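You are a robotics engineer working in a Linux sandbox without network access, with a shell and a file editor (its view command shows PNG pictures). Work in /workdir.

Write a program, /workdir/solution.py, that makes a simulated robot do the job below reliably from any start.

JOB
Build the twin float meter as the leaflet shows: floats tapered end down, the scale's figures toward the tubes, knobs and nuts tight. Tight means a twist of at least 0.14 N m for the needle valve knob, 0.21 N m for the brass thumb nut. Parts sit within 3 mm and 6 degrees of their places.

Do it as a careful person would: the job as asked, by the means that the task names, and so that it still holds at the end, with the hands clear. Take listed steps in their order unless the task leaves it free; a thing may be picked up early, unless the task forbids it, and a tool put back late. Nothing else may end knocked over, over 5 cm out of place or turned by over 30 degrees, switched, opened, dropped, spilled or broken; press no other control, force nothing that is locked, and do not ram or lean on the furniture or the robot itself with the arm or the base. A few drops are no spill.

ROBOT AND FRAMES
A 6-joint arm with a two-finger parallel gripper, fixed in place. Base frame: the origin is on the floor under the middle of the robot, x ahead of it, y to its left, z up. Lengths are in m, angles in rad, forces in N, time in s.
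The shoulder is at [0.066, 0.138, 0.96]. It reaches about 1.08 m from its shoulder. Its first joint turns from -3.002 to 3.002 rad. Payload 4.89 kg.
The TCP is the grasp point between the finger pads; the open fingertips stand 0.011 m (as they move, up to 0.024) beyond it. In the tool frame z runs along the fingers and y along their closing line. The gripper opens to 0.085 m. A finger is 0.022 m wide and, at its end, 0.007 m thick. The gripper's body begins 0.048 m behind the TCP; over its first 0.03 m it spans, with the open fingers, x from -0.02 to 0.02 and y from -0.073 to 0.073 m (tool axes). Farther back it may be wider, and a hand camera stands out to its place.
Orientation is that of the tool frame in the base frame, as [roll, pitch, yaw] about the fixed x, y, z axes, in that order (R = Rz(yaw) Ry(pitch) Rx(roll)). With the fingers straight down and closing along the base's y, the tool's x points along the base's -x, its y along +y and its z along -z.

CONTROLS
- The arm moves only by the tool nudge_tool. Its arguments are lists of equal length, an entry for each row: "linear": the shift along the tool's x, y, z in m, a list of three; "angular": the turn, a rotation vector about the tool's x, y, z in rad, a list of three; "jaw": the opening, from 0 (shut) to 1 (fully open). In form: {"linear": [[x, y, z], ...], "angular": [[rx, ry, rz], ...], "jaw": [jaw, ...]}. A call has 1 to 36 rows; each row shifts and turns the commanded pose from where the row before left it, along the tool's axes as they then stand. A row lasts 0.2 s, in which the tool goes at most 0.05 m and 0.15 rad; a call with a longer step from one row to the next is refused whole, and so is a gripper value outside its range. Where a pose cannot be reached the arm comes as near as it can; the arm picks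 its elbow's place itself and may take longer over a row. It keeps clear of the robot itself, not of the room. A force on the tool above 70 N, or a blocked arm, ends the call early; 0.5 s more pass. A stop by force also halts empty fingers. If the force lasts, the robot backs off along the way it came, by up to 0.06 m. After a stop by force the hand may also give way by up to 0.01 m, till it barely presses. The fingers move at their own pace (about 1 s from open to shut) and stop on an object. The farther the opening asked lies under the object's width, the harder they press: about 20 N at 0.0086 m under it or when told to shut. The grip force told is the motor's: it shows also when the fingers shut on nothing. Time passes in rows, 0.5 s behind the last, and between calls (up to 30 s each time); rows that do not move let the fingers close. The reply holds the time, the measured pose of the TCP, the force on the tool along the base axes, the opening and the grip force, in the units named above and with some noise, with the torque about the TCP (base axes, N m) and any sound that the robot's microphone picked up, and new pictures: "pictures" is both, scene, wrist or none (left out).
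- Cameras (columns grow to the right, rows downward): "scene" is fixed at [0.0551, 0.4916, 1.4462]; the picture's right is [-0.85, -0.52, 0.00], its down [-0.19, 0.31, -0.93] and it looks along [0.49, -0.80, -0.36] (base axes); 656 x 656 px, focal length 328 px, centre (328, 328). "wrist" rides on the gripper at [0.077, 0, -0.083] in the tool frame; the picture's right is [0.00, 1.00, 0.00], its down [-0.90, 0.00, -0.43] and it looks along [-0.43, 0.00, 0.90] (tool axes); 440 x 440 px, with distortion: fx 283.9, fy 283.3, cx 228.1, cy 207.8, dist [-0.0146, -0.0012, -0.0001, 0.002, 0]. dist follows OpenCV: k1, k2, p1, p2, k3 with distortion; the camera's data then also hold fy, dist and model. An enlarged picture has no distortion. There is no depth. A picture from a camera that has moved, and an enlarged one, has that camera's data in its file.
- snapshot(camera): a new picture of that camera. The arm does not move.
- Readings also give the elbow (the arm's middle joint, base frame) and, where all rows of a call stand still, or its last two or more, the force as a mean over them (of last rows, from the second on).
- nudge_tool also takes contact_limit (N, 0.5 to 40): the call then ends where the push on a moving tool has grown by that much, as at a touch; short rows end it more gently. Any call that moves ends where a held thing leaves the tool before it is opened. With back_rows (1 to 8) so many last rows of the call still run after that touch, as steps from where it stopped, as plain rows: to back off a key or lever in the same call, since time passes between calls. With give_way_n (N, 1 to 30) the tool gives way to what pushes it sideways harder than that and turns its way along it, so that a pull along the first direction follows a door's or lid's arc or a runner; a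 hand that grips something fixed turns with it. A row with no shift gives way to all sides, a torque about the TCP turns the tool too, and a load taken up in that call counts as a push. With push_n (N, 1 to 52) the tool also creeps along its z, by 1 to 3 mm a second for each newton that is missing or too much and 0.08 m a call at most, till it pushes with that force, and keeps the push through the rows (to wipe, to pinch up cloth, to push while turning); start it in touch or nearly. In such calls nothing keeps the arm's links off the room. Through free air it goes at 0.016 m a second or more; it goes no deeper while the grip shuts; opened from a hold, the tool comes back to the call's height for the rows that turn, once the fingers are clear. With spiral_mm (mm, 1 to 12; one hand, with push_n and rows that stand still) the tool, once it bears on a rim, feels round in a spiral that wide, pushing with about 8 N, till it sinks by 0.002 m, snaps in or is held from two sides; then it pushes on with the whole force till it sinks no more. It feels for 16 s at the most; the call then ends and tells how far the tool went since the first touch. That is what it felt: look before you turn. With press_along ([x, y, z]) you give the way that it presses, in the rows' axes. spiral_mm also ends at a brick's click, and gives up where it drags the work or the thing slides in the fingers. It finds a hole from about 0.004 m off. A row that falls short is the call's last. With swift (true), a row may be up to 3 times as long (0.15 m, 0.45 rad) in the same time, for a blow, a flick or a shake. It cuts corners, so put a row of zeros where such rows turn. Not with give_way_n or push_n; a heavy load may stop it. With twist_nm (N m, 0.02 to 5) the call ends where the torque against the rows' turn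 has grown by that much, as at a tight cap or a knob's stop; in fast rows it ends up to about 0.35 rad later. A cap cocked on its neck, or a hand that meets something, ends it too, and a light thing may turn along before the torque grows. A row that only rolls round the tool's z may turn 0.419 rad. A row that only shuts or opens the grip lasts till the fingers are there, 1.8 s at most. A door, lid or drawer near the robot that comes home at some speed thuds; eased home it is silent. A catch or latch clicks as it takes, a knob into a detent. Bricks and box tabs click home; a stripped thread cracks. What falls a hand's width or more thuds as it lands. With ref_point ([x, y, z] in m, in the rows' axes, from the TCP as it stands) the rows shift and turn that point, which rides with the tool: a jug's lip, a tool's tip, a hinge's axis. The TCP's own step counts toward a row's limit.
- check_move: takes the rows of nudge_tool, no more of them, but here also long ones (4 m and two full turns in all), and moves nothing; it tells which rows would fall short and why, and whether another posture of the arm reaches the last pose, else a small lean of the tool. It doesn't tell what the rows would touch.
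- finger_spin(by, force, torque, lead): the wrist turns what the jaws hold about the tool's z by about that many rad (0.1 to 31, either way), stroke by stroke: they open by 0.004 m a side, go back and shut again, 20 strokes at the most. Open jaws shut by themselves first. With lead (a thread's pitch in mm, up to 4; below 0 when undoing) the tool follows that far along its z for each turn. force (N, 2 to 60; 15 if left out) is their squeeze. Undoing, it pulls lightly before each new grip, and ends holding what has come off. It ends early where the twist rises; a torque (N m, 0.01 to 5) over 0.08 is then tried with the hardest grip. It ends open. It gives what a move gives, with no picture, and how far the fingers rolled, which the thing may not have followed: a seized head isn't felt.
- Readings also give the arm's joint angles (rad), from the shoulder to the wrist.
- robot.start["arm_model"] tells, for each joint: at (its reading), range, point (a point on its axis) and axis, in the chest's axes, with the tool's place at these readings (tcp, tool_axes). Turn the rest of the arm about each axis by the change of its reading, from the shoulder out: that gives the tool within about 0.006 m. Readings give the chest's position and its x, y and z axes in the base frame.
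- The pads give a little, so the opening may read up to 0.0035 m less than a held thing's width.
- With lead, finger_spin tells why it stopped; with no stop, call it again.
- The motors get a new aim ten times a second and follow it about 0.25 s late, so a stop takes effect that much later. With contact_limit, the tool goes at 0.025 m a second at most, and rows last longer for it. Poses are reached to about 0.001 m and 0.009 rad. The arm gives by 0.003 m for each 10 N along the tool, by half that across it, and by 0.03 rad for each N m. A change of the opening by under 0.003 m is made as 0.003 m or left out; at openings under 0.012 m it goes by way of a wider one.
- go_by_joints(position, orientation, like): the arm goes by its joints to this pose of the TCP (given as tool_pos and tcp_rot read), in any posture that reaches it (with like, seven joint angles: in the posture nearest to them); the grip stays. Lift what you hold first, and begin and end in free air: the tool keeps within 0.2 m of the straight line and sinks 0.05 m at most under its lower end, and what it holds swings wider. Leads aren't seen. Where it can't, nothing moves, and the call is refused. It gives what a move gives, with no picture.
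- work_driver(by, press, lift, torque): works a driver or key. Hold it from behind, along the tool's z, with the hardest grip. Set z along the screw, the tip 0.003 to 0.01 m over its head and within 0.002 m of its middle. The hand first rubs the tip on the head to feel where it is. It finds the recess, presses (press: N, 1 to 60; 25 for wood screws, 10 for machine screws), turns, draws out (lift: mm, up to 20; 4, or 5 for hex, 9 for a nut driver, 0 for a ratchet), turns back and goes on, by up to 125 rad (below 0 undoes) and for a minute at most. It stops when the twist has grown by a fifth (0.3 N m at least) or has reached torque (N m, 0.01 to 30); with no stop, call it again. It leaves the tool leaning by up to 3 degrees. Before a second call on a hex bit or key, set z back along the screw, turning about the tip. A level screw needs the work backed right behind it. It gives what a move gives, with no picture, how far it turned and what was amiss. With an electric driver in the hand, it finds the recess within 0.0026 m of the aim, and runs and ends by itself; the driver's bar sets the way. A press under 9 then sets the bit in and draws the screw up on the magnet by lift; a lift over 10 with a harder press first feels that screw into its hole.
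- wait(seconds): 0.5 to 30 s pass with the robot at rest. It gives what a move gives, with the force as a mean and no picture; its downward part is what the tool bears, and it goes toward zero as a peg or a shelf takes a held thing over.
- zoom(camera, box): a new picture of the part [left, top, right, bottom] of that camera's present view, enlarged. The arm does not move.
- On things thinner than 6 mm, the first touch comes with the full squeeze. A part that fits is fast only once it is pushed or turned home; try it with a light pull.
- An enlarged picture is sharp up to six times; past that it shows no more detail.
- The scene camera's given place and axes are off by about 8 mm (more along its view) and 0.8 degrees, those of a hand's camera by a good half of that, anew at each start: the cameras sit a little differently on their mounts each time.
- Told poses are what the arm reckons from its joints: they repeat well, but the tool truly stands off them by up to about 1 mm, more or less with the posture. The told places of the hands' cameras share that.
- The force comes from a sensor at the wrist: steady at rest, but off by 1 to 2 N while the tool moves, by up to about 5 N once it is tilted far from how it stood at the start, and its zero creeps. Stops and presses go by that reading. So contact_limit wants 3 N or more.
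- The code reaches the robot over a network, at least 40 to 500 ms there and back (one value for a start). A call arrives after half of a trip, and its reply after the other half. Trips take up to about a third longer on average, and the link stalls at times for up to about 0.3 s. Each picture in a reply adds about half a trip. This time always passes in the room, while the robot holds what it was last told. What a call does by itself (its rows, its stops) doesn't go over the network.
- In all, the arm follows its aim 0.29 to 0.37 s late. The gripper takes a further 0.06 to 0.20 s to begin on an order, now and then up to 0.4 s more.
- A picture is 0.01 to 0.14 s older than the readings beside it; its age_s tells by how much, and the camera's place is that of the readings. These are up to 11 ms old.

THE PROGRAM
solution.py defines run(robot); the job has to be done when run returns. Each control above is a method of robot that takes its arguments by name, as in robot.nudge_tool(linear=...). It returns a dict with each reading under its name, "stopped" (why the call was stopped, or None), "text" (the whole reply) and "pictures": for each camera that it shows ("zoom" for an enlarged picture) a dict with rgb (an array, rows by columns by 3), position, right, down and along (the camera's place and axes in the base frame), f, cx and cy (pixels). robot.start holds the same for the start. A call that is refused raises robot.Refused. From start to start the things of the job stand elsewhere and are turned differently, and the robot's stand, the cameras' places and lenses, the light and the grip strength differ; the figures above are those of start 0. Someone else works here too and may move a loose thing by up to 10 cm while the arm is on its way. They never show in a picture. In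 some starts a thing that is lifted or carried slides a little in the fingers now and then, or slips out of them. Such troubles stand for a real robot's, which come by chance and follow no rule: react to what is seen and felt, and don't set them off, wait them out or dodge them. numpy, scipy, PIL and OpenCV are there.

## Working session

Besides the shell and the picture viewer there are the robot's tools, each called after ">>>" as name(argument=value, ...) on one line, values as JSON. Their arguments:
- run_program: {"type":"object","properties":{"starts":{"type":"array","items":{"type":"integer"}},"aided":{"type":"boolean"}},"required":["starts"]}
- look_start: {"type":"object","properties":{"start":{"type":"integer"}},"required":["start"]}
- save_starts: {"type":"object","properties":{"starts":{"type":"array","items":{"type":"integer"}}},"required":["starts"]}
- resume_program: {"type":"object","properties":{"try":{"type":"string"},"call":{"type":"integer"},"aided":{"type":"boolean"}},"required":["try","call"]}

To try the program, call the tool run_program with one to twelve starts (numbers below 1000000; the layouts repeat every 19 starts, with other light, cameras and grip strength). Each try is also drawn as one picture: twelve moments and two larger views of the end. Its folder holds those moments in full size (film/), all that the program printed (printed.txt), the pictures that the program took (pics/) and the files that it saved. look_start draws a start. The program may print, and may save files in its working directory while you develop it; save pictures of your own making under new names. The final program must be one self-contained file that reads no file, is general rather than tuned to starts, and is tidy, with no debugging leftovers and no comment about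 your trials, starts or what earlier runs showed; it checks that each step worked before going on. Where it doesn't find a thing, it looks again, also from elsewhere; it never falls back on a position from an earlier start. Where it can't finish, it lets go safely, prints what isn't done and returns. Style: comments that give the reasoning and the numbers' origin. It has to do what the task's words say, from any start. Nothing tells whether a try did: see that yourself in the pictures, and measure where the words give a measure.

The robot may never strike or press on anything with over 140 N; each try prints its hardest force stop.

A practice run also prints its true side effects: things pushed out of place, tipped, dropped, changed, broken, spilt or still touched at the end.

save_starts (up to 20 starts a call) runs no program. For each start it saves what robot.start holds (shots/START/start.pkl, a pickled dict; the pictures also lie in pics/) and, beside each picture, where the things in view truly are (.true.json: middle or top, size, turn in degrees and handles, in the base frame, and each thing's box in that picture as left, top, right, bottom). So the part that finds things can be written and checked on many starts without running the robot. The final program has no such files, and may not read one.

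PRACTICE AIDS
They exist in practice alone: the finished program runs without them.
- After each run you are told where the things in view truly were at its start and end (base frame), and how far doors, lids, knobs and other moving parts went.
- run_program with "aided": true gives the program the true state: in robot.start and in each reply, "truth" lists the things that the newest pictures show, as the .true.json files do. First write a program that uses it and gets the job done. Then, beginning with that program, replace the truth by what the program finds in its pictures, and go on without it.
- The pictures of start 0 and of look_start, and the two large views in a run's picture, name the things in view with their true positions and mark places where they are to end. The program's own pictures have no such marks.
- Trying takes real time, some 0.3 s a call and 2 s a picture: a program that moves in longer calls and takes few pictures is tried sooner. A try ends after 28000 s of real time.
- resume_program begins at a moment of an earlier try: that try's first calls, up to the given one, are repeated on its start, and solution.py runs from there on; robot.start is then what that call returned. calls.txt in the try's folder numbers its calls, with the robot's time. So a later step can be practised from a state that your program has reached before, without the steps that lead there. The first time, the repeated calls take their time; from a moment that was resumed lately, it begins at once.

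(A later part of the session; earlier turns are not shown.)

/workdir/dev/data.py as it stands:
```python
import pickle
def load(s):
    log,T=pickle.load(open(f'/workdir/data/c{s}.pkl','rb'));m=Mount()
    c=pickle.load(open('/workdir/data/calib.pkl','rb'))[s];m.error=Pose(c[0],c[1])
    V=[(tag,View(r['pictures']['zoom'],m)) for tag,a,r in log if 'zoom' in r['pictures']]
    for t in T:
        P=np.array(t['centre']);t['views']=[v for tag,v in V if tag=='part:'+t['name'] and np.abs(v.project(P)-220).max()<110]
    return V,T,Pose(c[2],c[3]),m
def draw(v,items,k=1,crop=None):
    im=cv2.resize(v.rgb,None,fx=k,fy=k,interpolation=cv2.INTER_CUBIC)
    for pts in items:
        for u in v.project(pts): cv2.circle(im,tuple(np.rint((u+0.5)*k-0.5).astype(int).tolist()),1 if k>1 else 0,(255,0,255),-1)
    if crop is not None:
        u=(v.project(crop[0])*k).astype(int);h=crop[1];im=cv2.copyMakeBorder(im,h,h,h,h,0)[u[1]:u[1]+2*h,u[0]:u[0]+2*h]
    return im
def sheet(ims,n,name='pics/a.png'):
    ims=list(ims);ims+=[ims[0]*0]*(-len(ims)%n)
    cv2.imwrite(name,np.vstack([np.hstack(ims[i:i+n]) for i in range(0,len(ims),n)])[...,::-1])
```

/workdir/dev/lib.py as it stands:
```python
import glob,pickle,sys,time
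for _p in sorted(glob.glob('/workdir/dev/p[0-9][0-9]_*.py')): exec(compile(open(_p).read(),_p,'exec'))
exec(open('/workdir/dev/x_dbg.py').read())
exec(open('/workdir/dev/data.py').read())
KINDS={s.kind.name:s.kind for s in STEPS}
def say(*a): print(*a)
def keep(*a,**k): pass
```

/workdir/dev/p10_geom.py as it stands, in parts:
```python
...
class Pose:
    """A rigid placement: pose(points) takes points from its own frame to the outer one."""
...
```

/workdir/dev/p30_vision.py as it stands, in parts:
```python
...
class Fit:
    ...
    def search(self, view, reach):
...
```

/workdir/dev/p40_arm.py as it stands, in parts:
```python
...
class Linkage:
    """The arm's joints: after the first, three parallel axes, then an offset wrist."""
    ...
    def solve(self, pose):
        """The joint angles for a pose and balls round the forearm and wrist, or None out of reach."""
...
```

```bash
cd /workdir; cat dev/p30_vision.py dev/p65_recognise.py
```

```text
# ------------------------------------------------------------------ pictures

FAINT = 0.006  # the faintest edge, in tone per pixel: about twice what grain gives


class View:
    """A picture without distortion, and where its camera stood.

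    The camera's frame has x to the picture's right, y down and z along the view. The mount is
    shared by all views of one camera.
    """
    SECTORS = 8

    def __init__(self, picture, mount):
        self.rgb, self.mount = picture["rgb"], mount
        self.f, self.centre = picture["f"], np.array([picture["cx"], picture["cy"]]) - 0.5
        u, _, vt = np.linalg.svd(np.c_[picture["right"], picture["down"], picture["along"]])
        self.told = Pose(picture["position"], u @ vt)
        self.side = self.rgb.shape[0]
        # A root evens out the contrast between dark and bright parts of the picture.
        self.tone = cv2.GaussianBlur((self.rgb.astype(np.float32) / 255 + 0.03) ** 0.7, (0, 0), 0.8)
        self.hand_depth = np.full(self.rgb.shape[:2], np.inf, np.float32)
        self.hsv, self.likenesses = None, {}

    def likeness(self, paint):
        """How much each pixel looks like the paint, from 0 to 1."""
        if self.hsv is None:
            balanced = cv2.GaussianBlur(self.rgb * (self.mount.gain / 255).astype(np.float32), (0, 0), 1.2)
            self.hsv = cv2.cvtColor(balanced, cv2.COLOR_RGB2HSV)
            self.hsv[..., 0] = (self.hsv[..., 0] + 60) % 360 - 60
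        if paint not in self.likenesses:
            # The median drops the thin seams in which two other colours mix to this one.
            self.likenesses[paint] = cv2.medianBlur(paint.likeness(self.hsv), 5)
        return self.likenesses[paint]

    def edge_maps(self):
        """For step edges and dark lines, and for each sector of their normal: where they are, 0 to 255."""
        dx, dy = (cv2.Sobel(self.tone, -1, *order, scale=1 / 8) for order in ((1, 0), (0, 1)))
        strength, grey = np.sqrt((dx ** 2 + dy ** 2).sum(2)) + 1e-6, self.tone.mean(2)
        crest = (strength / cv2.dilate(strength, np.ones((5, 5)))) ** 4 * np.minimum(strength / (4 * FAINT), 1)
        maps = np.zeros((2, self.SECTORS, *grey.shape), np.uint8)
        for k in range(self.SECTORS):
            x, y, _ = heading(np.pi * k / self.SECTORS).tolist()
            beside = [cv2.warpAffine(grey, np.array([[1, 0, s * x], [0, 1, s * y]]), grey.shape,
                                     borderMode=cv2.BORDER_REPLICATE) for s in (-2, 2)]
            step = crest * (((x * dx + y * dy) ** 2).sum(2) / strength ** 2) ** 4
            line = np.clip((np.minimum(*beside) - grey - FAINT) / (4 * FAINT), 0, 1)
            for kind, found in ((STEP_EDGE, step), (DARK_LINE, line)):
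                maps[kind, k] = 255 * cv2.GaussianBlur(cv2.dilate(found, np.ones((3, 3))), (0, 0), 1)
        return maps

    def outline(self, points):
        """The convex outline of points in the picture, in sixteenths of a pixel."""
        return cv2.convexHull(np.rint(16 * np.clip(self.project(points), -5e4, 5e4)).astype(np.int32))

    def note_hand(self, balls):
        """Marks how far off the hand is wherever it is in the picture."""
        depth, pixels = self.camera.local(balls[:, :3])[:, 2], self.project(balls[:, :3])
        radii = (1.7 * MM + 2.5 * balls[:, 3]) * self.f / np.maximum(depth, 0.01)
        inside = (depth > 0.03) & (np.abs(pixels - self.side / 2).max(1) < self.side / 2 + radii)
        for k in sorted(np.flatnonzero(inside), key=lambda k: -depth[k]):
            cv2.circle(self.hand_depth, np.rint(pixels[k]).astype(int).tolist(), int(radii[k]) + 1, float(depth[k]), -1)

    @property
    def camera(self):
        return self.told @ self.mount.error

    def project(self, points):
        q = self.camera.local(points)
        return self.centre + self.f * q[..., :2] / np.maximum(q[..., 2:], 0.005)

    def scale(self, point):
        """Pixels per metre at a point."""
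        return self.f / max(self.camera.local(point)[2], 0.005)

    def rays(self, pixels):
        flat = (np.asarray(pixels, float) - self.centre) / self.f
        return unit(np.concatenate([flat, np.ones_like(flat[..., :1])], -1)) @ self.camera.R.T

    def on_plane(self, pixels, height):
        eye, rays = self.camera.p, self.rays(pixels)
        return eye + rays * (height - eye[2]) / np.minimum(rays[..., 2:], -0.02)

    def shows(self, points, border=2):
        """Which points fall inside the picture and aren't behind the gripper."""
        pixels = self.project(points)
        inside = ((pixels > border) & (pixels < self.side - 1 - border)).all(-1)
        at = np.clip(np.rint(pixels), 0, self.side - 1).astype(int)
        depth = self.camera.local(points)[..., 2]
        return inside & (depth > 0.01) & (depth < self.hand_depth[at[..., 1], at[..., 0]])

    def sample(self, image, pixels):
        pixels = np.asarray(pixels, np.float32)
        return cv2.remap(image, pixels[..., 0], pixels[..., 1], cv2.INTER_LINEAR, borderMode=cv2.BORDER_REPLICATE)


class Mount:
    """What is learnt about a camera: how it sits against its told place, and its colour cast."""

    def __init__(self):
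        self.error, self.gain = Pose(), np.ones(3)


def seen_contour(view, shape, pose, others=()):
    """The shape's contour in the outer frame, less what the other (shape, pose) pairs hide."""
    eye = view.camera.p
    contour = shape.contour(pose.local(eye)).placed(pose)
    contour = contour[view.shows(contour.points)]
    for other, place in others:
        for solid in other.opaque:
            contour = contour[~blocked(contour.points, eye, solid, place, skin=-0.5 * MM)]
    return contour


class Match:
    """For each point of a contour, the picture's edge that lies across it within reach (m)."""

    def __init__(self, view, contour, reach):
        self.view, self.points = view, contour.points
        pixels = view.project(contour.points)
        along = unit(view.project(contour.points + 1e-4 * contour.tangents) - pixels)
        self.normals = np.c_[-along[:, 1], along[:, 0]]
        self.scale = view.scale(contour.points.mean(0))
        span = max(reach * self.scale, 2.0)
        steps = np.arange(-int(span) - 3, int(span) + 4)
        across = pixels[:, None] + steps[:, None] * self.normals[:, None]
        tone = sum(view.sample(view.tone, across + s * along[:, None]) for s in (-2, 0, 2)) / 3
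        step = np.linalg.norm(tone[:, 3:-1] - tone[:, 1:-3], axis=2) / 2
        grey = tone.mean(2)
        line = (np.minimum(grey[:, :-4], grey[:, 4:]) - grey[:, 2:-2]) / 1.5
        response = np.where((contour.kinds == DARK_LINE)[:, None], line, step)
        left, middle, right = response[:, :-2], response[:, 1:-1], response[:, 2:]
        offsets = steps[3:-3]
        peak = (middle >= left) & (middle > right) & (middle > FAINT)
        merit = peak * np.maximum(middle, 0) ** 0.5 * np.exp(-(offsets / span) ** 2)
        rows, best = np.arange(len(pixels)), merit.argmax(1)
        a, b, c = left[rows, best], middle[rows, best], right[rows, best]
        found = merit[rows, best] > 0
        self.offsets = found * (offsets[best] + np.clip(0.5 * (a - c) / np.minimum(a - 2 * b + c, -1e-9), -1, 1))
        self.strength = found * np.clip(b / (4 * FAINT), 0, 1)
        self.targets = pixels + self.offsets[:, None] * self.normals

    def weights(self, spread):
        """Weights that fade for edges farther off than the spread (m)."""
        return self.strength / (1 + (self.offsets / max(spread * self.scale, 0.6)) ** 2) ** 2

    def slopes(self, about):
        """How each offset (m) shrinks with a shift and a turn of the contour about a point."""
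        camera = self.view.camera
        q = camera.local(self.points)
        n = self.normals
        push = np.c_[n, -(n * q[:, :2]).sum(1) / q[:, 2]] @ camera.R.T * (self.view.f / self.scale / q[:, 2:])
        return np.c_[push, np.cross(self.points - about, push)]


class Fit:
    """Moves a pose till the shape's contour lies on the pictures' edges.

    `reaches` (mm) narrow from round to round; before them, each picture is searched as far as
    `search` (mm) for where the contour fits as a whole. `stiffness` ties the shifts and turns
    along `axes` to the first pose, each worth so many edge points (turns as if on a 10 mm
    arm). Told places are off by up to 1 mm with the posture, so each view keeps a small shift of
    its own, in `slack`. `support` is the share of the contour that lies on edges.
    """
    LEVER = np.array([1, 1, 1, 0.01, 0.01, 0.01]) ** 2
    SLACK_STIFFNESS = 3.0

    def __init__(self, views, shape, pose, reaches, stiffness=(0, 0, 0, 0, 0, 0), others=(), search=0, axes=np.eye(3)):
        self.views, self.shape, self.others, self.first = views, shape, others, pose
        self.pose, self.slack, self.support, self.points = pose, np.zeros((len(views), 3)), 0.0, 0
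        both = np.kron(np.eye(2), axes)
        self.ties = np.eye(6 + 3 * len(views)) * (self.SLACK_STIFFNESS if len(views) > 1 else 1e4)
        self.ties[:6, :6] = both * (stiffness * self.LEVER) @ both.T
        if search:
            self.slack += [self.search(view, search * MM) for view in views]
        for reach in reaches:
            self.step(reach * MM)

    def search(self, view, reach):
        contour, middle = seen_contour(view, self.shape, self.pose, self.others), self.pose(self.shape.middle)
        if len(contour.points) < 6:
            return np.zeros(3)
        span = int(min(reach * view.scale(middle), 80)) + 1
        pixels = view.project(contour.points)
        along = view.project(contour.points + 1e-4 * contour.tangents) - pixels
        sectors = np.rint(np.arctan2(along[:, 0], -along[:, 1]) / np.pi * view.SECTORS).astype(int) % view.SECTORS
        maps, total = np.pad(view.edge_maps, [(0, 0), (0, 0), (span, span), (span, span)]), 0.0
        for kind, sector, (column, row) in zip(contour.kinds, sectors, np.rint(pixels).astype(int)):
            total = total + maps[kind, sector, row:row + 2 * span + 1, column:column + 2 * span + 1].astype(np.float32)
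        # Of two places that fit alike, the nearer wins.
        away = np.indices(total.shape)[::-1] - span
        best = (total * (1 - 0.15 * (away ** 2).sum(0) / span ** 2)).argmax()
        return view.camera.R[:, :2] @ away.reshape(2, -1)[:, best] / view.scale(middle)

    def step(self, reach):
        middle, count = self.pose(self.shape.middle), len(self.views)
        gone = np.r_[middle - self.first(self.shape.middle), turn_vector(self.pose.R @ self.first.R.T), self.slack.ravel()]
        normal, pull = self.ties + 0.1 * np.diag(np.r_[self.LEVER, np.ones(3 * count)]), -self.ties @ gone
        supports = [[0.0]]
        for k, view in enumerate(self.views):
            contour = seen_contour(view, self.shape, self.pose.shifted(self.slack[k]), self.others)
            if len(contour.points) >= 6:
                match = Match(view, contour, reach)
                weights, slopes = match.weights(reach / 2), match.slopes(middle + self.slack[k])
                slopes = np.c_[slopes, np.kron(np.eye(count)[k], slopes[:, :3])]
                normal += slopes.T @ (slopes * weights[:, None])
                pull += slopes.T @ (weights * match.offsets / match.scale)
                supports.append(match.weights(0.35 * MM))
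        step = np.linalg.solve(normal, pull)
        self.pose, self.slack = self.pose.turned(step[3:6], middle).shifted(step[:3]), self.slack + step[6:].reshape(-1, 3)
        supports = np.concatenate(supports)
        self.support, self.points = float(supports.mean()), len(supports)


class Plan:
    """A square grid over a level plane, on which pictures are redrawn as if seen from above."""

    def __init__(self, middle, half, cell):
        self.cell, self.corner = cell, np.asarray(middle[:2]) - half
        count = round(2 * half / cell)
        self.places = self.corner + cell * np.dstack(np.meshgrid(np.arange(count), np.arange(count)))

    def at(self, height):
        return np.dstack([self.places, np.full(self.places.shape[:2], height)])

    def draw(self, view, image, height, unseen=0.0):
        points = self.at(height)
        drawn = view.sample(image.astype(np.float32), view.project(points))
        drawn[~view.shows(points)] = unseen
        return drawn

    def find(self, drawn, pattern, yaws):
        """Where a pattern fits best, as (likeness, x, y, yaw); it lists rectangles (x0, x1, y0, y1, value)."""
        best = (-np.inf,)
        half = int(np.hypot(*np.abs([r[:4] for r in pattern]).reshape(-1, 2, 2).max((0, 2))) * MM / self.cell) + 1
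        around = np.dstack(np.meshgrid(*[np.arange(-half, half + 1)] * 2)) * self.cell / MM
        for yaw in yaws:
            x, y = np.moveaxis(around @ turn(yaw * EZ)[:2, :2], -1, 0)
            kernel = np.zeros(x.shape, np.float32)
            for x0, x1, y0, y1, value in pattern:
                kernel[(x > x0) & (x < x1) & (y > y0) & (y < y1)] = value
            # The light and the dark part of the pattern count the same.
            kernel /= np.where(kernel > 0, kernel[kernel > 0].sum(), -kernel[kernel < 0].sum())
            _, likeness, _, (column, row) = cv2.minMaxLoc(cv2.filter2D(drawn, -1, kernel, borderType=cv2.BORDER_CONSTANT))
            best = max(best, (likeness, *self.places[row, column], yaw))
        return best


# --------------------------------------------------------- recognising parts

@functools.lru_cache(None)
def attitudes(kind):
    """The ways in which a part may stand, lean or lie, as rotations."""
    if kind.turned:
        tilts = ((0, 1), (22, 8), (56, 12), (90, 20), (124, 12), (158, 8), (180, 1))
    else:
        tilts = ((0, 24), (90, 24), (-90, 24), (180, 24))
    return [turn(2 * np.pi * k / count * EZ) @ turn(np.radians(tilt) * EX) for tilt, count in tilts
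            for k in range(count) if 0 <= tilt <= 90 or not kind.mirrored]


def is_level(R):
    return abs(R[2, 2]) > np.cos(0.02)


def in_sight(place, eye, things):
    return not any(blocked(np.array([place + 6 * MM * EZ]), eye, solid, thing.pose)[0]
                   for thing in things for solid in thing.shape.opaque if solid.high[2] > 25 * MM)


class Evidence:
    """What some views show of the paints, but for what the things that are known account for."""

    def __init__(self, views, known):
        self.views, self.known, self.maps = views, known, {}

    def votes(self, view, paint):
        """For each pixel, from 1 (the paint) to -1 (another); 0 where it tells nothing."""
        if (view, paint) not in self.maps:
            open_to_view = np.ones(view.rgb.shape[:2], np.uint8)
            for thing in self.known:
                for coat in thing.coats:
                    points = thing.pose(coat.points)
                    if coat.paint in (None, paint) and view.camera.local(points)[:, 2].max() > 0.02:
                        cv2.fillConvexPoly(open_to_view, view.outline(points), 0, shift=4)
            self.maps[view, paint] = (2 * view.likeness(paint) - 1) * cv2.erode(open_to_view, np.ones((5, 5)))
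        return self.maps[view, paint]

    def spots(self, paint, plan, height, allowed, count=6):
        """The places where the views agree best on a patch of the paint, at about a height."""
        votes = np.array([plan.draw(view, self.votes(view, paint), height) for view in self.views])
        share = np.maximum(votes, 0).sum(0) / np.maximum(np.abs(votes).sum(0), 1.5) * allowed
        share = cv2.GaussianBlur(share, (0, 0), 3 * MM / plan.cell)
        places = []
        while len(places) < count and share.max() > 0.1:
            # A broad patch gives one place: its middle.
            _, patches = cv2.connectedComponents((share > 0.6 * share.max()).astype(np.uint8))
            patch = patches == patches.flat[share.argmax()]
            places.append(np.r_[plan.places[patch].mean(0), height])
            share[cv2.dilate(patch.astype(np.uint8), np.ones((round(16 * MM / plan.cell) | 1,) * 2)) > 0] = 0
        return places

    def near(self, place, count=4):
        """The views that show a place, one from each standpoint, those that show it best first."""
        def room(view):
            return min(view.side / 2 - np.abs(view.project(place) - view.side / 2).max(), 0.04 * view.scale(place))
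        views = sorted((v for v in self.views if v.shows(place, 6) and in_sight(place, v.camera.p, self.known)),
                       key=room, reverse=True)
        return [v for k, v in enumerate(views)
                if all(np.linalg.norm(v.told.p - w.told.p) > 0.01 for w in views[:k])][:count]


class Shadows:
    """Slides a part's outlines, as the views would cast them on the floor, over the paints there."""
    CELLS = 64

    def __init__(self, evidence, views, kind, place, floor):
        self.kind, self.views, self.place, self.floor = kind, views, place, floor
        self.plan = Plan(place, kind.shape.size * 1.1, kind.shape.size * 2.2 / self.CELLS)
        self.paints = list(dict.fromkeys(coat.paint for coat in kind.coats))
        self.spectra = np.fft.rfft2([[self.plan.draw(view, evidence.votes(view, paint), floor)
                                      for paint in self.paints] for view in views])

    def slide(self, R):
        """The votes that the part gathers in an attitude where it gathers most, and its pose there."""
        pose = Pose(self.place - R @ self.kind.shape.middle, R)
        pose = pose.shifted((self.floor - pose(self.kind.hull)[:, 2].min()) * EZ)
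        labels = np.zeros((len(self.views), self.CELLS, self.CELLS), np.uint8)
        for view, drawn in zip(self.views, labels):
            eye = view.camera.p
            for coat in self.kind.coats:
                if coat.shows(pose.local(eye)):
                    rays = pose(coat.points) - eye
                    cast = eye[:2] + rays[:, :2] * (self.floor - eye[2]) / np.minimum(rays[:, 2:], -0.02)
                    cells = np.rint(16 * (cast - self.plan.corner) / self.plan.cell).astype(np.int32)
                    cv2.fillConvexPoly(drawn, cv2.convexHull(cells), 1 + self.paints.index(coat.paint), shift=4)
        outlines = labels[:, None] == 1 + np.arange(len(self.paints))[:, None, None]
        votes = np.fft.irfft2((self.spectra * np.fft.rfft2(outlines).conj()).sum((0, 1)))
        reach = self.CELLS // 4
        votes = np.roll(votes, (reach, reach), (0, 1))[:2 * reach + 1, :2 * reach + 1]
        row, column = np.unravel_index(votes.argmax(), votes.shape)
        return votes.max(), pose.shifted(np.array([column - reach, row - reach, 0]) * self.plan.cell)

    def polish(self, votes, pose):
        """Tries small turns of the part; one that stands level stays so."""
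        for step in (0.16, 0.08, 0.04, 0.02):
            axes = [EZ] + [unit(np.cross(pose.axis, EZ)), pose.axis][:0 if is_level(pose.R) else 2 - self.kind.turned]
            for axis in axes:
                tries = [self.slide(turn(s * step * axis) @ pose.R) for s in (-1, 1)]
                votes, pose = max([(votes, pose)] + tries, key=lambda t: t[0])
        return pose


def rest(world, kind, pose):
    """The pose moved onto the floor that its lowest point is near to."""
    points = pose(kind.hull)
    lowest = points[points[:, 2] < points[:, 2].min() + 0.5 * MM].mean(0)
    return pose.shifted((world.floor(lowest + 3 * MM * EZ) - points[:, 2].min()) * EZ)


class Finding:
    """A part fitted to some views from a first pose, and how well they bear it out.

    `cover` is the share of its outline that has the right paint, `spill` the share of the rim
    round it that has its paint too, and `support` the share of its edges that are seen.
    """

    def __init__(self, evidence, views, kind, pose, stiffness, search):
        others = [(thing.shape, thing.pose) for thing in evidence.known
                  if np.linalg.norm(thing.middle - pose.p) < thing.shape.size / 2 + 0.12]
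        wide = max(kind.shape.size / 30 / MM, 2.5)
        fit = Fit(views, kind.shape, pose, (wide, 0.8 * wide, 0.6 * wide, 1.5, 1.5, 1, 1), stiffness, others, search)
        self.kind, self.pose, self.support, self.points = kind, fit.pose, fit.support, fit.points
        inside, outside = [[0]], [[-1]]
        for view, slack in zip(views, fit.slack):
            pose, labels = fit.pose.shifted(slack), np.zeros(view.rgb.shape[:2], np.uint8)
            for k, coat in enumerate(kind.coats):
                if coat.shows(pose.local(view.camera.p)):
                    cv2.fillConvexPoly(labels, view.outline(pose(coat.points)), k + 1, shift=4)
            scale = view.scale(pose(kind.shape.middle))
            rim = cv2.dilate(labels, np.ones((round(6 * MM * scale) | 1,) * 2)) > 0
            free, stride = np.isinf(view.hand_depth), max(round((scale * 0.7 * MM) ** 2), 1)
            inside += [evidence.votes(view, coat.paint)[(labels == k + 1) & free][::stride]
                       for k, coat in enumerate(kind.coats) if coat.paint is not PANE]
            outside.append(evidence.votes(view, kind.paint)[rim & (labels == 0) & free][::stride])
        self.cover, self.spill = (np.maximum(v, 0).sum() / max(np.abs(v).sum(), 0.5 * len(v))
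                                  for v in map(np.concatenate, (inside, outside)))
        discord = 0.1 * np.mean((fit.slack ** 2).sum(1)) / (2 * MM) ** 2
        # What shows less than a third of its edges proves little.
        whole = sum(len(kind.shape.contour(fit.pose.local(view.camera.p)).points) for view in views)
        self.quality = (self.cover - self.spill + self.support - discord) * min(3 * self.points / whole, 1)

    @property
    def middle(self):
        return self.pose(self.kind.shape.middle)


def resting(world, evidence, views, kind, pose, search):
    """The finding for a loose part: it stays on its floor, and level if it was."""
    tilting = 1e5 if is_level(pose.R) else 0
    finding = Finding(evidence, views, kind, pose, (0, 0, 1e3, tilting, tilting, 0), search)
    settled = rest(world, kind, finding.pose)
    if abs(settled.p[2] - finding.pose.p[2]) > 0.5 * MM:
        finding = Finding(evidence, views, kind, settled, (0, 0, 1e3, tilting, tilting, 0), 4)
    return finding


WELL_SEEN = 0.65  # a right pose shows 0.7 to 0.9 of an opaque part's edges, a wrong one about 0.3


def likeliest(findings):
    """Edges that are found count for a pose and those that are missing against it, however many it has."""
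    most = max(f.points for f in findings)
    return max(findings, key=lambda f: f.quality - f.support + (f.support - 0.3) * f.points / most + 0.04 * is_level(f.pose.R))


def shaken(world, evidence, views, finding):
    """Fits again from attitudes close by while many edges are missing: the fit may have caught on wrong ones."""
    kind = finding.kind
    for step in np.array([9, 14]) * MM / kind.shape.size:
        if finding.support > WELL_SEEN:
            break
        axes = [heading(k * np.pi / 3) for k in range(6)] + [s * EZ for s in (-1, -0.5, 0.5, 1) if not kind.turned]
        poses = [rest(world, kind, finding.pose.turned(step * axis, finding.middle)) for axis in axes]
        finding = likeliest([finding] + [resting(world, evidence, views, kind, pose, 4) for pose in poses])
    upright = EZ * np.sign(finding.pose.axis[2])
    if not is_level(finding.pose.R) and angle(finding.pose.axis, upright) < 0.2:
        pose = rest(world, kind, finding.pose.turned(swing(finding.pose.axis, upright), finding.middle))
        finding = likeliest([finding, resting(world, evidence, views, kind, pose, 4)])
    return finding


def red_corner(views, pose):
    """How well the views bear out the red corner that the scale has on its face, at a pose."""
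    corner = pose(segment((-36, -2, 99), (-18, -2, 99), 9).points)
    return sum((view.sample(view.likeness(RED), view.project(corner)[None]) - 0.3).mean()
               for view in views if pose.local(view.camera.p)[1] < -0.05 and view.shows(corner).all())


def recognise(world, evidence, kind, place, thorough=True):
    """The best finding for a part of a kind that may be near a place, or None without a view of it."""
    holders = [seat.pose for seat in world.holders
               if kind in seat.kinds and np.linalg.norm(seat.pose(kind.shape.middle) - place) < 15 * MM]
    if not evidence.near(place):
        return None
    for ways in (attitudes(kind)[::3], attitudes(kind))[:1 + thorough]:
        views = evidence.near(place)
        shadows = Shadows(evidence, views, kind, place, world.floor(place))
        tries = sorted((shadows.slide(R) for R in ways), key=lambda t: -t[0])
        votes, pose = tries[0]
        if votes > 0 and evidence.near(pose(kind.shape.middle)):
            place = pose(kind.shape.middle)
    # Either end up is always tried, and the best few of the other attitudes that differ from each other.
    level, tilted = [], []
    for votes, pose in tries:
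        picks, most = (level, 1 + thorough) if is_level(pose.R) else (tilted, 1 + 2 * thorough)
        if len(picks) < most and all(angle(pose.axis, other.axis) > 0.6 for other in picks):
            picks.append(shadows.polish(votes, pose))
    search = 2 + kind.shape.size / 15 / MM
    findings = [likeliest([resting(world, evidence, views, kind, pose, search) for pose in poses])
                for poses in (level + holders, tilted) if poses]
    if thorough and likeliest(findings).support < WELL_SEEN:
        findings = [shaken(world, evidence, views, finding) for finding in findings]
    best = likeliest(findings)
    if kind.plate:
        # The guard's faces are alike: it keeps the one that is to the front.
        best.pose = max(best.pose, best.pose @ level_pose((0, 0, 0), np.pi),
                        key=lambda pose: red_corner(views, pose) if kind is SCALE else pose.R[:, 1] @ world.base.pose.R[:, 1])
    return best
```

```bash
cd /workdir; cat dev/vv.py; cat dev/x_undo.py dev/x_short.py dev/x_exp.py; cat dev/u4.py; free -m; nproc
```

```text
exec(open('/workdir/dev/ev.py').read())
def pic(run,tag,n,k=0,kind=None,key='pose'):
    e=[e for e in events(run) if e['tag']==tag and e['n']==n][0];v=views_of(e)[k];im=v.rgb.copy()
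    if kind is not None:
        for q in v.project(cont(v,kind.shape,e[key])): cv2.circle(im,tuple(np.rint(q).astype(int).tolist()),1,(255,0,255),-1)
    return cv2.resize(im,(420,420))
def sheet(ims,c=3):
    while len(ims)%c: ims.append(ims[0]*0)
    cv2.imwrite('/workdir/pics/a.png',np.vstack([np.hstack(ims[i:i+c]) for i in range(0,len(ims),c)])[...,::-1])
_finale=finale
def finale(job):
    _finale(job)
    if job.done==len(STEPS):
        w=job.world;arm=w.arm
        for part in [p for p in w.parts if p.kind is NUT][1:]:
            with Screwing(job.hands,part) as s:
                arm.set_gap(s.gap);arm.line(s.stance(s.high));arm.set_gap(0);nut_truth(job)
                for k in range(18):
                    arm.send([(STILL,-0.05*EZ,0)]+[(STILL,STILL,0)]*2)
                    say('back',round(arm.linkage.roll(arm.pose),3),round(arm.torque[2]-s.rest_twist,2))
                    if k%3==2: nut_truth(job)
Screwing.run=lambda self: None
Job.mount0=Job.mount
for _s in STEPS:
    if _s.kind in THREADS: _s.end=_s.release
def run(robot):
    arm=Arm(robot);L=arm.linkage;rng=np.random.default_rng(0);out=[]
    while len(out)<500:
        az=rng.uniform(-1.95,0.5);r=rng.uniform(0.36,0.75)
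        p=np.r_[L.root[:2]+r*heading(az)[:2],rng.uniform(0.78,1.1)]
        sl=rng.uniform(0,1.6)*rng.uniform(0.4,1);z=np.sin(sl)*heading(rng.uniform(-np.pi,np.pi))-np.cos(sl)*EZ
        goal=L.rolled(p,z,rng.uniform(-2.9,2.9))
        if L.solve(goal) is None: continue
        poses=L.way(arm.pose,goal,0.05,0.2)
        if len(poses)>36 or any(L.solve(q) is None for q in poses): continue
        rows=[(a.local(b.p),turn_vector(a.R.T@b.R)) for a,b in zip([arm.pose]+poses,poses)]
        try: r=robot.check_move(linear=[a.tolist() for a,b in rows],angular=[b.tolist() for a,b in rows],jaw=[0.5]*len(rows))
        except robot.Refused as e: r={'text':'REFUSED '+str(e)}
        out.append(([(q.p,q.R) for q in poses],{k:v for k,v in r.items() if k!='pictures'}))
    pickle.dump(out,open('checks.pkl','wb'))
import sys;A=sys.argv[1:];sys.argv=['x'];exec(open('dev/u3.py').read())
def go(w,goal,gap=None,tag=''):
    balls=w.moving_balls() if gap is None else np.r_[w.moving_balls(),gripper_balls(round(gap/MM))]
    try: across,down=w.route(goal,balls)
    except NoWay: print('   NOWAY',tag);across=None
    if across is not None and (across[1] is not across[2] or down[0] is not down[1]): print('   lean',tag,round(np.degrees(angle(across[1].axis,across[2].axis))),round(np.degrees(angle(down[0].axis,down[1].axis))))
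    w.arm.aim=w.arm.pose=goal
    if gap: w.arm.gap=gap
for s in map(int,A):
    w,f,h=fullworld(s);print(s,'dist',round(np.linalg.norm((w.base.pose.p-w.arm.linkage.root)[:2]),3),flush=True)
    for st in STEPS:
        seat=Seat([st.kind],st.release,w.base,st.depth);part=min((p for p in w.parts if p.kind is st.kind and p.on_base is None),key=lambda p:np.linalg.norm(p.middle-seat.pose.p))
        m=plan_move(w,part,seat.pose,6)
        if m.take is None:
            g=h.stopovers(part)[0];part.pose=g.pose;m=plan_move(w,part,seat.pose)
        n=st.kind.name
        go(w,m.take.pose.shifted(STANDOFF*EZ),m.take.gap,n+' take')
        w.held=part;w.in_hand=m.grip.tool.inverse() ;w.in_hand=m.take.pose.inverse()@m.start;w.arm.gap=st.kind.width
        stance=best_stance(w,Grip(part.kind,w.in_hand.inverse()),seat.pose,w.obstacles(),np.array([True,False]) if st.kind.plate else True)
        hover=stance.pose.shifted((seat.depth+HOVER)*EZ)
        if st.kind.plate: go(w,h.over_bench(hover),None,n+' bench')
        go(w,hover,None,n+' hover')
        w.held=None;w.arm.aim=w.arm.pose=stance.pose.shifted(STANDOFF*EZ);w.arm.gap=stance.gap
        part.on_base=st.end;w.move_base(w.base.pose)
               total        used        free      shared  buff/cache   available
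Mem:            3984         287        3771          13          99        3697
Swap:              0           0           0
2
```

```bash
cd /workdir; cat dev/ev.py | head -60; cat > /tmp/a.py <<'E'
import pickle,numpy as np
out=pickle.load(open('runs/018_start8/checks.pkl','rb'))
from collections import Counter
import re
c=Counter(re.sub(r'[-\d.]+','#',o[1]['text'])[:200] for o in out)
for k,v in c.most_common(8): print(v,k)
d=pickle.load(open('/tmp/ob.pkl','rb'));print(type(d),[len(x) for x in d])
E
python3 /tmp/a.py; python3 - <<'E'
import pickle
s=pickle.load(open('/workdir/shots/8/start.pkl','rb'))
for k in ('arm_model','chest position'): print(k,s[k])
E
```

```text
# rebuilds worlds and views from a run's events.pkl
exec(open('/workdir/dev/lib.py').read())
class R_: pass
def up(x): return Pose(x[1],x[2]) if isinstance(x,tuple) and len(x)==3 and isinstance(x[0],str) and x[0]=='pose' else x
def events(run):
    out=[]
    with open(f'/workdir/runs/{run}/events.pkl','rb') as f:
        while True:
            try: e=pickle.load(f)
            except EOFError: break
            e={k:up(v) for k,v in e.items()};e['run']=run;out.append(e)
    return out
import json
@functools.lru_cache(None)
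def picindex(run):
    fs=sorted(glob.glob(f'/workdir/runs/{run}/pics/*_zoom.json'));js=[json.load(open(f)) for f in fs]
    js=[j.get('camera',j) if isinstance(j.get('camera'),dict) else j for j in js]
    return fs,np.array([[*np.multiply(j['position'],1e4),j['f'],j['cx'],j['cy']] for j in js])
def picfile(run,p,f,c):
    fs,A=picindex(run);d=np.abs(A-[*(p*1e4),f,c[0]+.5,c[1]+.5]).sum(1);assert d.min()<3,d.min()
    return fs[d.argmin()][:-4]+'png'
def views_of(e):
    m=Mount();m.error=up(e['mount'][0]);m.gain=e['mount'][1];V=[]
    for n,told,f,c,tool,gap in e['views']:
        told=up(told);rgb=cv2.imread(picfile(e['run'],told.p,f,c))[...,::-1].copy()
        v=View(dict(rgb=rgb,f=f,cx=c[0]+.5,cy=c[1]+.5,right=told.R[:,0],down=told.R[:,1],along=told.R[:,2],position=told.p),m)
        v.tool=up(tool);v.number=n;v.note_hand(placed(gripper_balls(round(gap/MM)),v.tool));V.append(v)
    return V
def world_of(e):
    r=R_();r.start=pickle.load(open('/workdir/shots/0/start.pkl','rb'));w=World(r)
    w.arm.pose=w.arm.aim=e['tool'];w.arm.gap=e['gap'];w.in_hand=e['in_hand']
    for name,tube,pose,mounted in e['things']:
        pose=up(pose)
        if name=='meter base': w.base.pose=pose
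        elif name=='leaflet': w.things.append(Thing(name,LEAFLET,pose,LEAFLET_COATS))
        elif name=='tray':
            t=Thing(name,TUBE_TRAY if tube else FRAME_TRAY,pose);w.things.append(t)
            w.holders+=[Seat([kind], at_mm(x, y, TRAY_FLOOR), t, 12) for kind, (x, y, _) in zip((WIDE_TUBE, NARROW_TUBE), TUBE_HOLDERS)] if tube else [Seat([SCALE, GUARD], at_mm(0, y, TRAY_FLOOR), t, 16) for y in (SCALE_HOLDER, GUARD_HOLDER)]
        elif name in KINDS:
            p=Part(KINDS[name],pose);w.parts.append(p)
            if mounted: p.on_base=w.base.pose.inverse()@pose
            if name==e['held'] and w.held is None: w.held=p
    return w
def cont(v,shape,pose,others=()): return seen_contour(v,shape,pose,others).points
435 every row is in reach
15 would fall short: row #, #, # (row #: the arm would meet the robot's body; short by # m and # rad; no clear posture reaches the last pose from here; it does with the tool turned by [#, #, #] rad about
10 would fall short: row #, # (row #: the arm would meet the robot's body; short by # m and # rad; no clear posture reaches the last pose from here; it does with the tool turned by [#, #, #] rad about th
8 would fall short: row #, #, #, # (row #: the arm would meet the robot's body; short by # m and # rad; no clear posture reaches the last pose from here; it does with the tool turned by [#, #, #] rad ab
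6 would fall short: row #, #, #, # (row #: the arm would meet the robot's body; short by # m and # rad; no clear posture reaches the last pose from here)
5 would fall short: row # (row #: the arm would meet the robot's body; short by # m and # rad; no clear posture reaches the last pose from here; it does with the tool turned by [#, #, #] rad about the b
4 would fall short: row #, #, #, #, #, # (row #: the arm would meet the robot's body; short by # m and # rad; no clear posture reaches the last pose from here; it does with the tool turned by [#, #, #] 
4 would fall short: row #, #, #, #, # (row #: the arm would meet the robot's body; short by # m and # rad; another posture of the arm reaches the last pose)
<class 'tuple'> [1000, 65]
arm_model {'at': [-1.08996, 0.04276, 0.0, 1.90119, 1.94395, 1.57115, -1.09153], 'range': [[-2.96706, 2.96706], [-1.65806, 1.95477], [0.0, 0.0], [0.03491, 2.86234], [-1.15192, 4.76475], [-2.96706, 2.96706], [-3.05433, 3.05433]], 'point': [[0.06, 0.0, 0.0], [0.1824, 0.0638, 0.0], [0.1824, 0.0638, 0.0], [0.0746, -0.0129, 0.4246], [0.2434, -0.3365, 0.2817], [0.356, -0.2778, 0.2817], [0.4023, -0.3665, 0.1817]], 'axis': [[0.0, 0.0, 1.0], [0.8866, 0.4625, 0.0], [0.0, 0.0, 0.0], [0.8866, 0.4625, 0.0], [-0.8866, -0.4625, 0.0], [-0.4625, 0.8866, 0.0], [-0.0003, -0.0001, -1.0]], 'slides': [False, False, False, False, False, False, False], 'tcp': [0.4022, -0.3665, 0.0396], 'tool_axes': [[-1.0, -0.0015, 0.0003], [-0.0015, 1.0, -0.0001], [-0.0003, -0.0001, -1.0]]}
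chest position [-0.0001, -0.0, 0.96]
```

```bash
cd /workdir; ls runs/017_start8/film | head -20; python3 - <<'E'
import pickle,numpy as np
for n in range(19):
    s=pickle.load(open(f'/workdir/shots/{n}/start.pkl','rb'))
    print(n,np.round(s['chest position'],3),np.round(s['arm_model']['point'][0],3),np.round(s['pictures']['scene']['position'],2))
E
```

```text
00_0s.png
01_22s.png
02_51s.png
03_76s.png
04_122s.png
05_199s.png
06_252s.png
07_334s.png
08_404s.png
09_476s.png
10_587s.png
11_660s.png
0 [-0.   -0.    0.96] [0.06 0.   0.  ] [0.06 0.49 1.45]
1 [0.   0.   0.96] [0.06 0.   0.  ] [0.22 0.64 1.44]
2 [ 0.   -0.    0.96] [0.06 0.   0.  ] [ 0.06 -0.5   1.28]
3 [0.   0.   0.96] [0.06 0.   0.  ] [ 0.22 -0.5   1.44]
4 [ 0.   -0.    0.96] [0.06 0.   0.  ] [ 0.4  -0.5   1.28]
5 [ 0.   -0.    0.96] [0.06 0.   0.  ] [0.4  0.64 1.29]
6 [ 0.   -0.    0.96] [0.06 0.   0.  ] [ 0.22 -0.65  1.44]
7 [-0.    0.    0.96] [0.06 0.   0.  ] [0.4  0.64 1.45]
8 [-0.   -0.    0.96] [0.06 0.   0.  ] [ 0.4  -0.65  1.44]
9 [-0.    0.    0.96] [0.06 0.   0.  ] [ 0.22 -0.5   1.44]
10 [-0.   -0.    0.96] [0.06 0.   0.  ] [0.4  0.49 1.45]
11 [ 0.   -0.    0.96] [0.06 0.   0.  ] [ 0.22 -0.64  1.28]
12 [-0.    0.    0.96] [0.06 0.   0.  ] [ 0.06 -0.65  1.28]
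13 [0.   0.   0.96] [0.06 0.   0.  ] [0.4  0.64 1.28]
14 [-0.   -0.    0.96] [0.06 0.   0.  ] [ 0.4  -0.65  1.44]
15 [ 0.   -0.    0.96] [0.06 0.   0.  ] [ 0.4  -0.65  1.28]
16 [ 0.   -0.    0.96] [0.06 0.   0.  ] [0.4  0.64 1.29]
17 [0.   0.   0.96] [0.06 0.   0.  ] [0.22 0.64 1.29]
18 [-0.    0.    0.96] [0.06 0.   0.  ] [ 0.06 -0.65  1.28]
```

```bash
cd /workdir; ls runs | tail -30; python3 - <<'E'
import cv2,numpy as np,glob
fs=['runs/017_start8/film/00_0s.png']+[sorted(glob.glob(f'runs/017_start{s}/film/*'))[0] for s in (1,5,6,9,0)]
ims=[cv2.resize(cv2.imread(f),(500,375)) for f in fs]
print(cv2.imread(fs[0]).shape)
cv2.imwrite('pics/a.png',np.vstack([np.hstack(ims[:3]),np.hstack(ims[3:])]))
E
```

```text
010_start13
010_start16
010_start18
011_start13
011_start16
011_start18
012_start16
013_start0
013_start10
013_start13
013_start3
014_start0
014_start10
014_start2
014_start3
014_start4
014_start7
015_start0
016_start0
017_start0
017_start1
017_start10
017_start12
017_start3
017_start4
017_start5
017_start6
017_start8
017_start9
018_start8Traceback (most recent call last):
  File "<stdin>", line 2, in <module>
IndexError: list index out of range
```

View /workdir/pics/a.png

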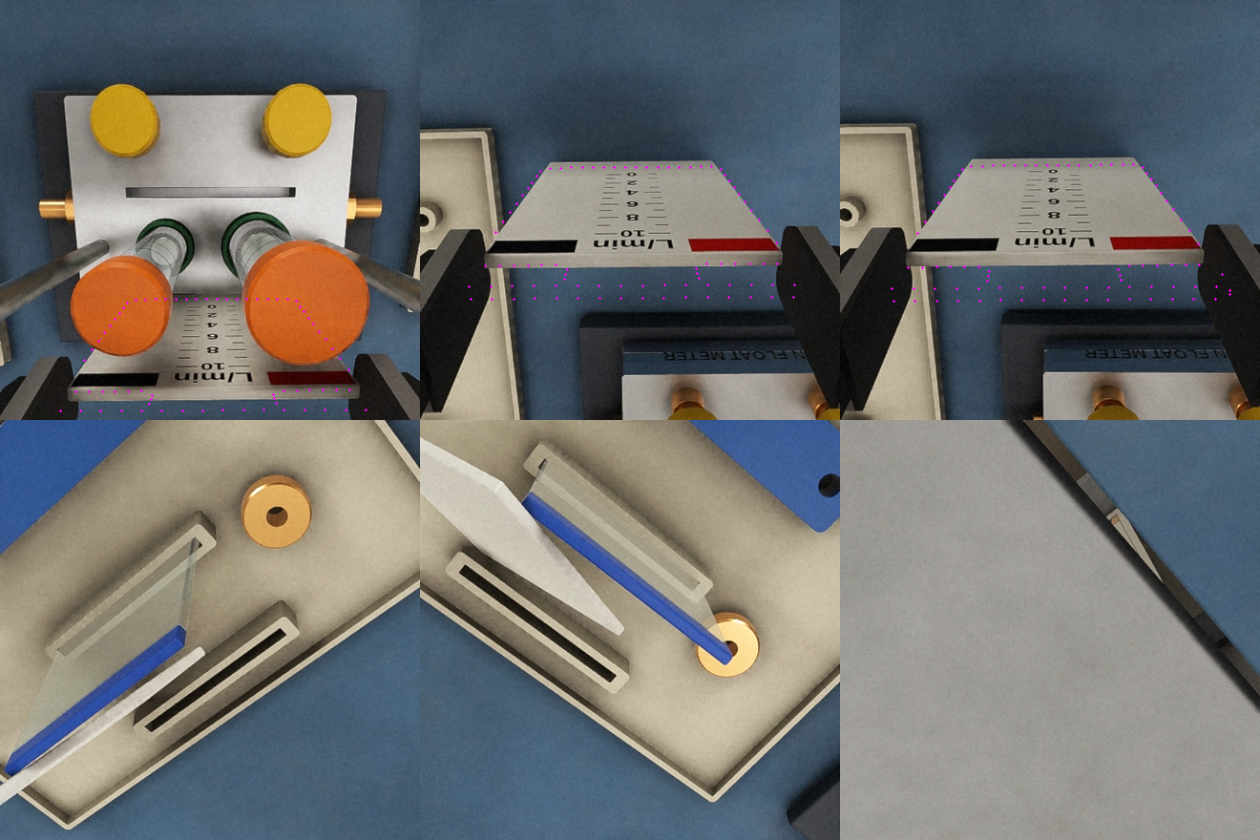

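```bash
cd /workdir; python3 - <<'E'
import cv2,numpy as np,glob
fs=[g[0] for g in (sorted(glob.glob(f'runs/017_start{s}/film/*')) for s in (8,1,5,6,9,0,3)) if g][:6]
print(fs)
ims=[cv2.resize(cv2.imread(f),(500,375)) for f in fs]
while len(ims)<6: ims.append(ims[0]*0)
cv2.imwrite('pics/a.png',np.vstack([np.hstack(ims[:3]),np.hstack(ims[3:])]))
E
```

```text
['runs/017_start8/film/00_0s.png', 'runs/017_start1/film/00_0s.png', 'runs/017_start5/film/00_0s.png', 'runs/017_start9/film/00_0s.png', 'runs/017_start0/film/00_0s.png', 'runs/017_start3/film/00_0s.png']
```

View /workdir/pics/a.png

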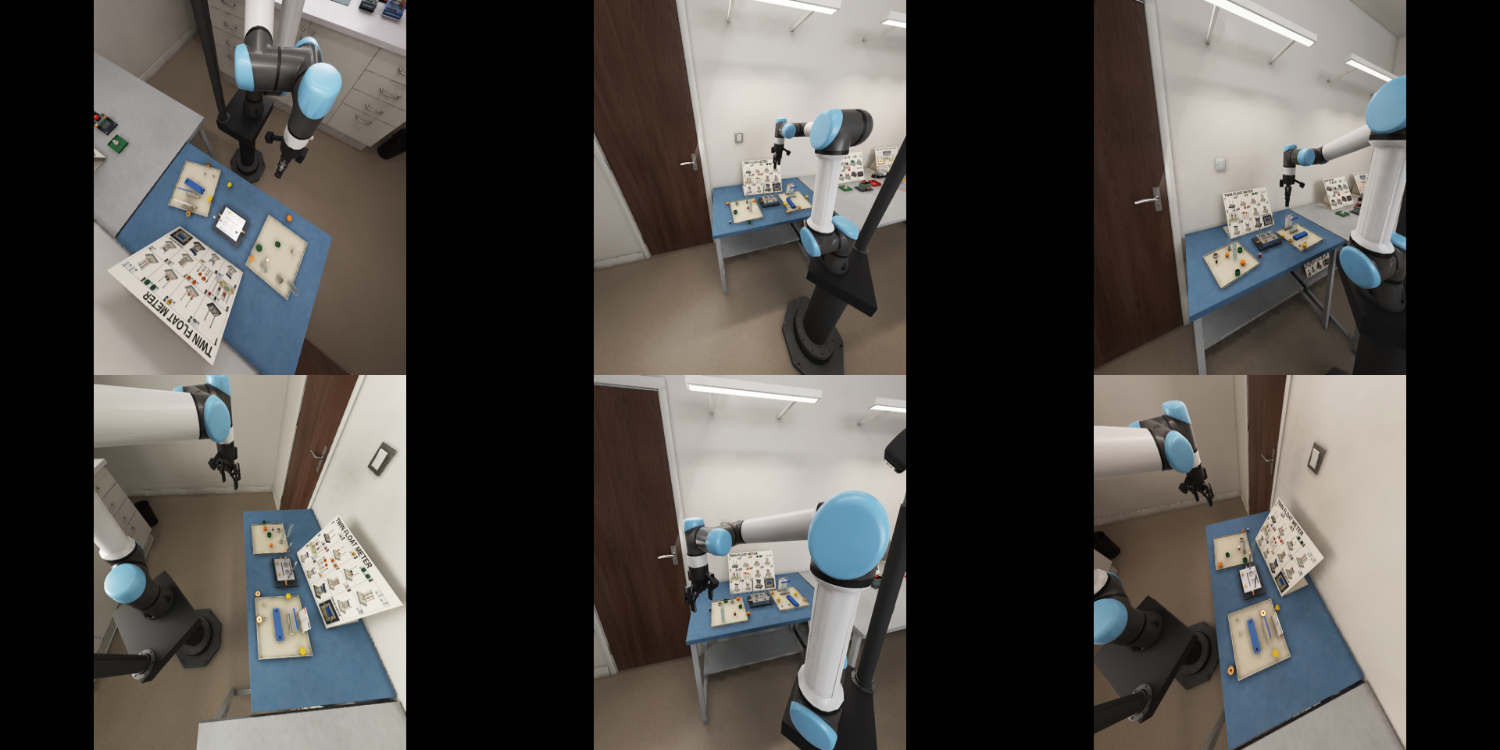

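```bash
cd /workdir; cat > /tmp/a.py <<'E'
exec(open('/workdir/dev/lib.py').read())
import re
s=pickle.load(open('shots/8/start.pkl','rb'));L=Linkage(s)
out=pickle.load(open('runs/018_start8/checks.pkl','rb'))
ok=[];bad=[]
for poses,r in out:
    m=re.search(r'would fall short: row (\d+)',r['text']);k=int(m.group(1))-1 if m else len(poses)
    A=[L.solve(Pose(*p))[0] for p in poses]
    ok+=A[:k]
    if m: bad.append((A[k],A[k-1] if k else None,'body' in r['text']))
ok=np.array(ok)
for a,b,c in sorted(bad,key=lambda t:-t[0][0])[:25]: print(a.round(2),None if b is None else b[0].round(2),c)
print(np.sort(ok[:,0])[:40].round(2))
for lo,hi in((0,1),(1,1.5),(1.5,2),(2,2.3),(2.3,2.5),(2.5,3)):
    m=(ok[:,2]>lo)&(ok[:,2]<hi);print(lo,hi,np.sort(ok[m,0])[:5].round(2),[round(a[0],2) for a,b,c in sorted(bad,key=lambda t:-t[0][0]) if lo<a[2]<hi][:5])
E
OMP_NUM_THREADS=1 python3 /tmp/a.py; cat dev/u3.py; cat dev/lib.py
```

```text
[-0.65  0.48  1.76  1.61  2.63 -2.19] -0.67 True
[-1.16  0.2   1.95  2.45  2.61 -2.28] -1.14 True
[-1.87 -0.18  2.15  2.04  1.73  1.84] -1.82 True
[-1.87 -0.21  2.26  2.04  1.35  0.44] -1.78 True
[-1.88 -0.33  2.21  2.08  1.82  0.02] -1.76 True
[-1.88  0.15  2.53  3.32  1.4   1.03] -1.81 True
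[-1.89 -0.33  2.17  2.1   1.11 -0.68] -1.74 True
[-1.9  -0.25  2.11  1.87  1.57  0.79] -1.81 True
[-1.9   0.34  1.74  1.59  1.42  1.45] -1.87 True
[-1.9  -0.21  2.18  2.43  2.11  1.23] -1.84 True
[-1.9   0.38  2.14  2.74  1.76  1.13] -1.85 True
[-1.91 -0.3   2.04  1.56  1.1  -2.09] -1.8 True
[-1.91  0.38  1.53  2.06  1.9   1.3 ] -1.87 True
[-1.91  0.39  1.56  1.96  1.63 -2.24] -1.86 True
[-1.91  0.38  1.44  1.63  2.04 -2.73] -1.87 True
[-1.91 -0.27  2.22  1.79  1.2  -2.28] -1.8 True
[-1.91 -0.22  2.06  1.8   1.16  0.42] -1.83 True
[-1.93 -0.05  2.21  2.23  1.16 -0.96] -1.79 True
[-1.93  0.4   1.45  1.73  1.38 -1.75] -1.88 True
[-1.93 -0.21  2.05  1.82  1.14  0.39] -1.85 True
[-1.93 -0.38  2.41  2.27  1.71 -0.37] -1.8 True
[-1.93  0.4   1.88  2.19  1.55  1.3 ] -1.89 True
[-1.93  0.38  1.26  1.5   1.65  1.05] -1.89 True
[-1.93  0.42  1.71  1.41  1.26 -1.42] -1.85 True
[-1.93  0.28  1.76  1.39  0.92  1.56] -1.9 True
[-2.29 -2.19 -2.09 -2.03 -2.01 -2.   -2.   -2.   -2.   -1.98 -1.98 -1.98
 -1.98 -1.98 -1.98 -1.97 -1.96 -1.96 -1.95 -1.95 -1.95 -1.95 -1.95 -1.94
 -1.94 -1.94 -1.94 -1.94 -1.94 -1.93 -1.93 -1.93 -1.93 -1.92 -1.92 -1.92
 -1.92 -1.92 -1.92 -1.92]
0 1 [-2.01 -1.98 -1.98 -1.94 -1.74] []
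1 1.5 [-2.03 -2.   -1.95 -1.92 -1.91] [np.float64(-1.91), np.float64(-1.93), np.float64(-1.93), np.float64(-1.94), np.float64(-1.95)]
1.5 2 [-2.   -1.98 -1.98 -1.97 -1.96] [np.float64(-0.65), np.float64(-1.16), np.float64(-1.9), np.float64(-1.91), np.float64(-1.91)]
2 2.3 [-2.   -2.   -1.98 -1.96 -1.95] [np.float64(-1.87), np.float64(-1.87), np.float64(-1.88), np.float64(-1.89), np.float64(-1.9)]
2.3 2.5 [-1.95 -1.92 -1.92 -1.91 -1.9 ] [np.float64(-1.93), np.float64(-1.94), np.float64(-1.95), np.float64(-1.96), np.float64(-1.96)]
2.5 3 [-2.29 -2.19 -2.09 -1.98 -1.87] [np.float64(-1.88), np.float64(-1.94), np.float64(-2.01)]
import sys;__name__='x';exec(open('dev/t15.py').read())
class R: pass
def fullworld(s):
    w0,V,T,P,vs=mkworld(s);r=R();r.start=pickle.load(open(f'shots/{s}/start.pkl','rb'))
    w=World(r);w.base.pose=P;w.things=[t for t in w0.things if not isinstance(t,Part)];w.parts=[t for t in w0.things if isinstance(t,Part)]
    for t in T:
        if t['name'] in KINDS and not KINDS[t['name']].plate:
            k=KINDS[t['name']];pose=level_pose([*t['centre'][:2],t['foot_top_z'][0]],np.radians(t['yaw']))
            if t['tilt']>3:
                f=recognise(w,Evidence(t['views'],[]),k,np.array(t['centre']));pose=f.pose
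            w.parts.append(Part(k,pose))
    f=Finder(w);f.bench=P;f.outline=P([(-.53,-.249,0),(.53,-.249,0),(.53,.37,0),(-.53,.37,0)])[:,:2].astype(np.float32)
    tray=[t for t in w.things if t.shape is FRAME_TRAY][0]
    w.holders=[Seat([SCALE, GUARD], at_mm(0, y, TRAY_FLOOR), tray, 16) for y in (SCALE_HOLDER, GUARD_HOLDER)]
    return w,f,Hands(w,f)
if __name__=='x' and sys.argv[0].endswith('u3.py'):
  for s in map(int,sys.argv[1:]):
    w,f,h=fullworld(s);line=f'{s} spot {mm(f.bench.local(f.free_spot(None)))}'
    for st in STEPS:
        seat=Seat([st.kind],st.release,w.base,st.depth);part=min((p for p in w.parts if p.kind is st.kind and p.on_base is None),key=lambda p:np.linalg.norm(p.middle-seat.pose.p))
        t0=time.time();m=plan_move(w,part,seat.pose,6)
        if m.take is None:
            ms=[plan_move(w,part,g.pose) for g in h.stopovers(part)[:2]];line+=f' | {st.kind.name} STAGE {[round(m.cost,1) for m in ms]} t{time.time()-t0:.1f}'
        else: line+=f' | {m.cost:.1f} L{np.degrees(angle(m.grip.tool.axis,-EZ)):.0f} b{m.grip.bearing*1000:.0f}'+(f' t{time.time()-t0:.1f}' if time.time()-t0>2 else '')
        part.on_base=st.release;w.move_base(w.base.pose)
        if st.kind in THREADS: sc=Screwing(h,part);line+=f' W{sc.low:.2f}:{sc.high:.2f}'
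        part.on_base=st.end;w.move_base(w.base.pose)
    print(line,flush=True)
import glob,pickle,sys,time
for _p in sorted(glob.glob('/workdir/dev/p[0-9][0-9]_*.py')): exec(compile(open(_p).read(),_p,'exec'))
exec(open('/workdir/dev/x_dbg.py').read())
exec(open('/workdir/dev/data.py').read())
KINDS={s.kind.name:s.kind for s in STEPS}
def say(*a): print(*a)
def keep(*a,**k): pass
```

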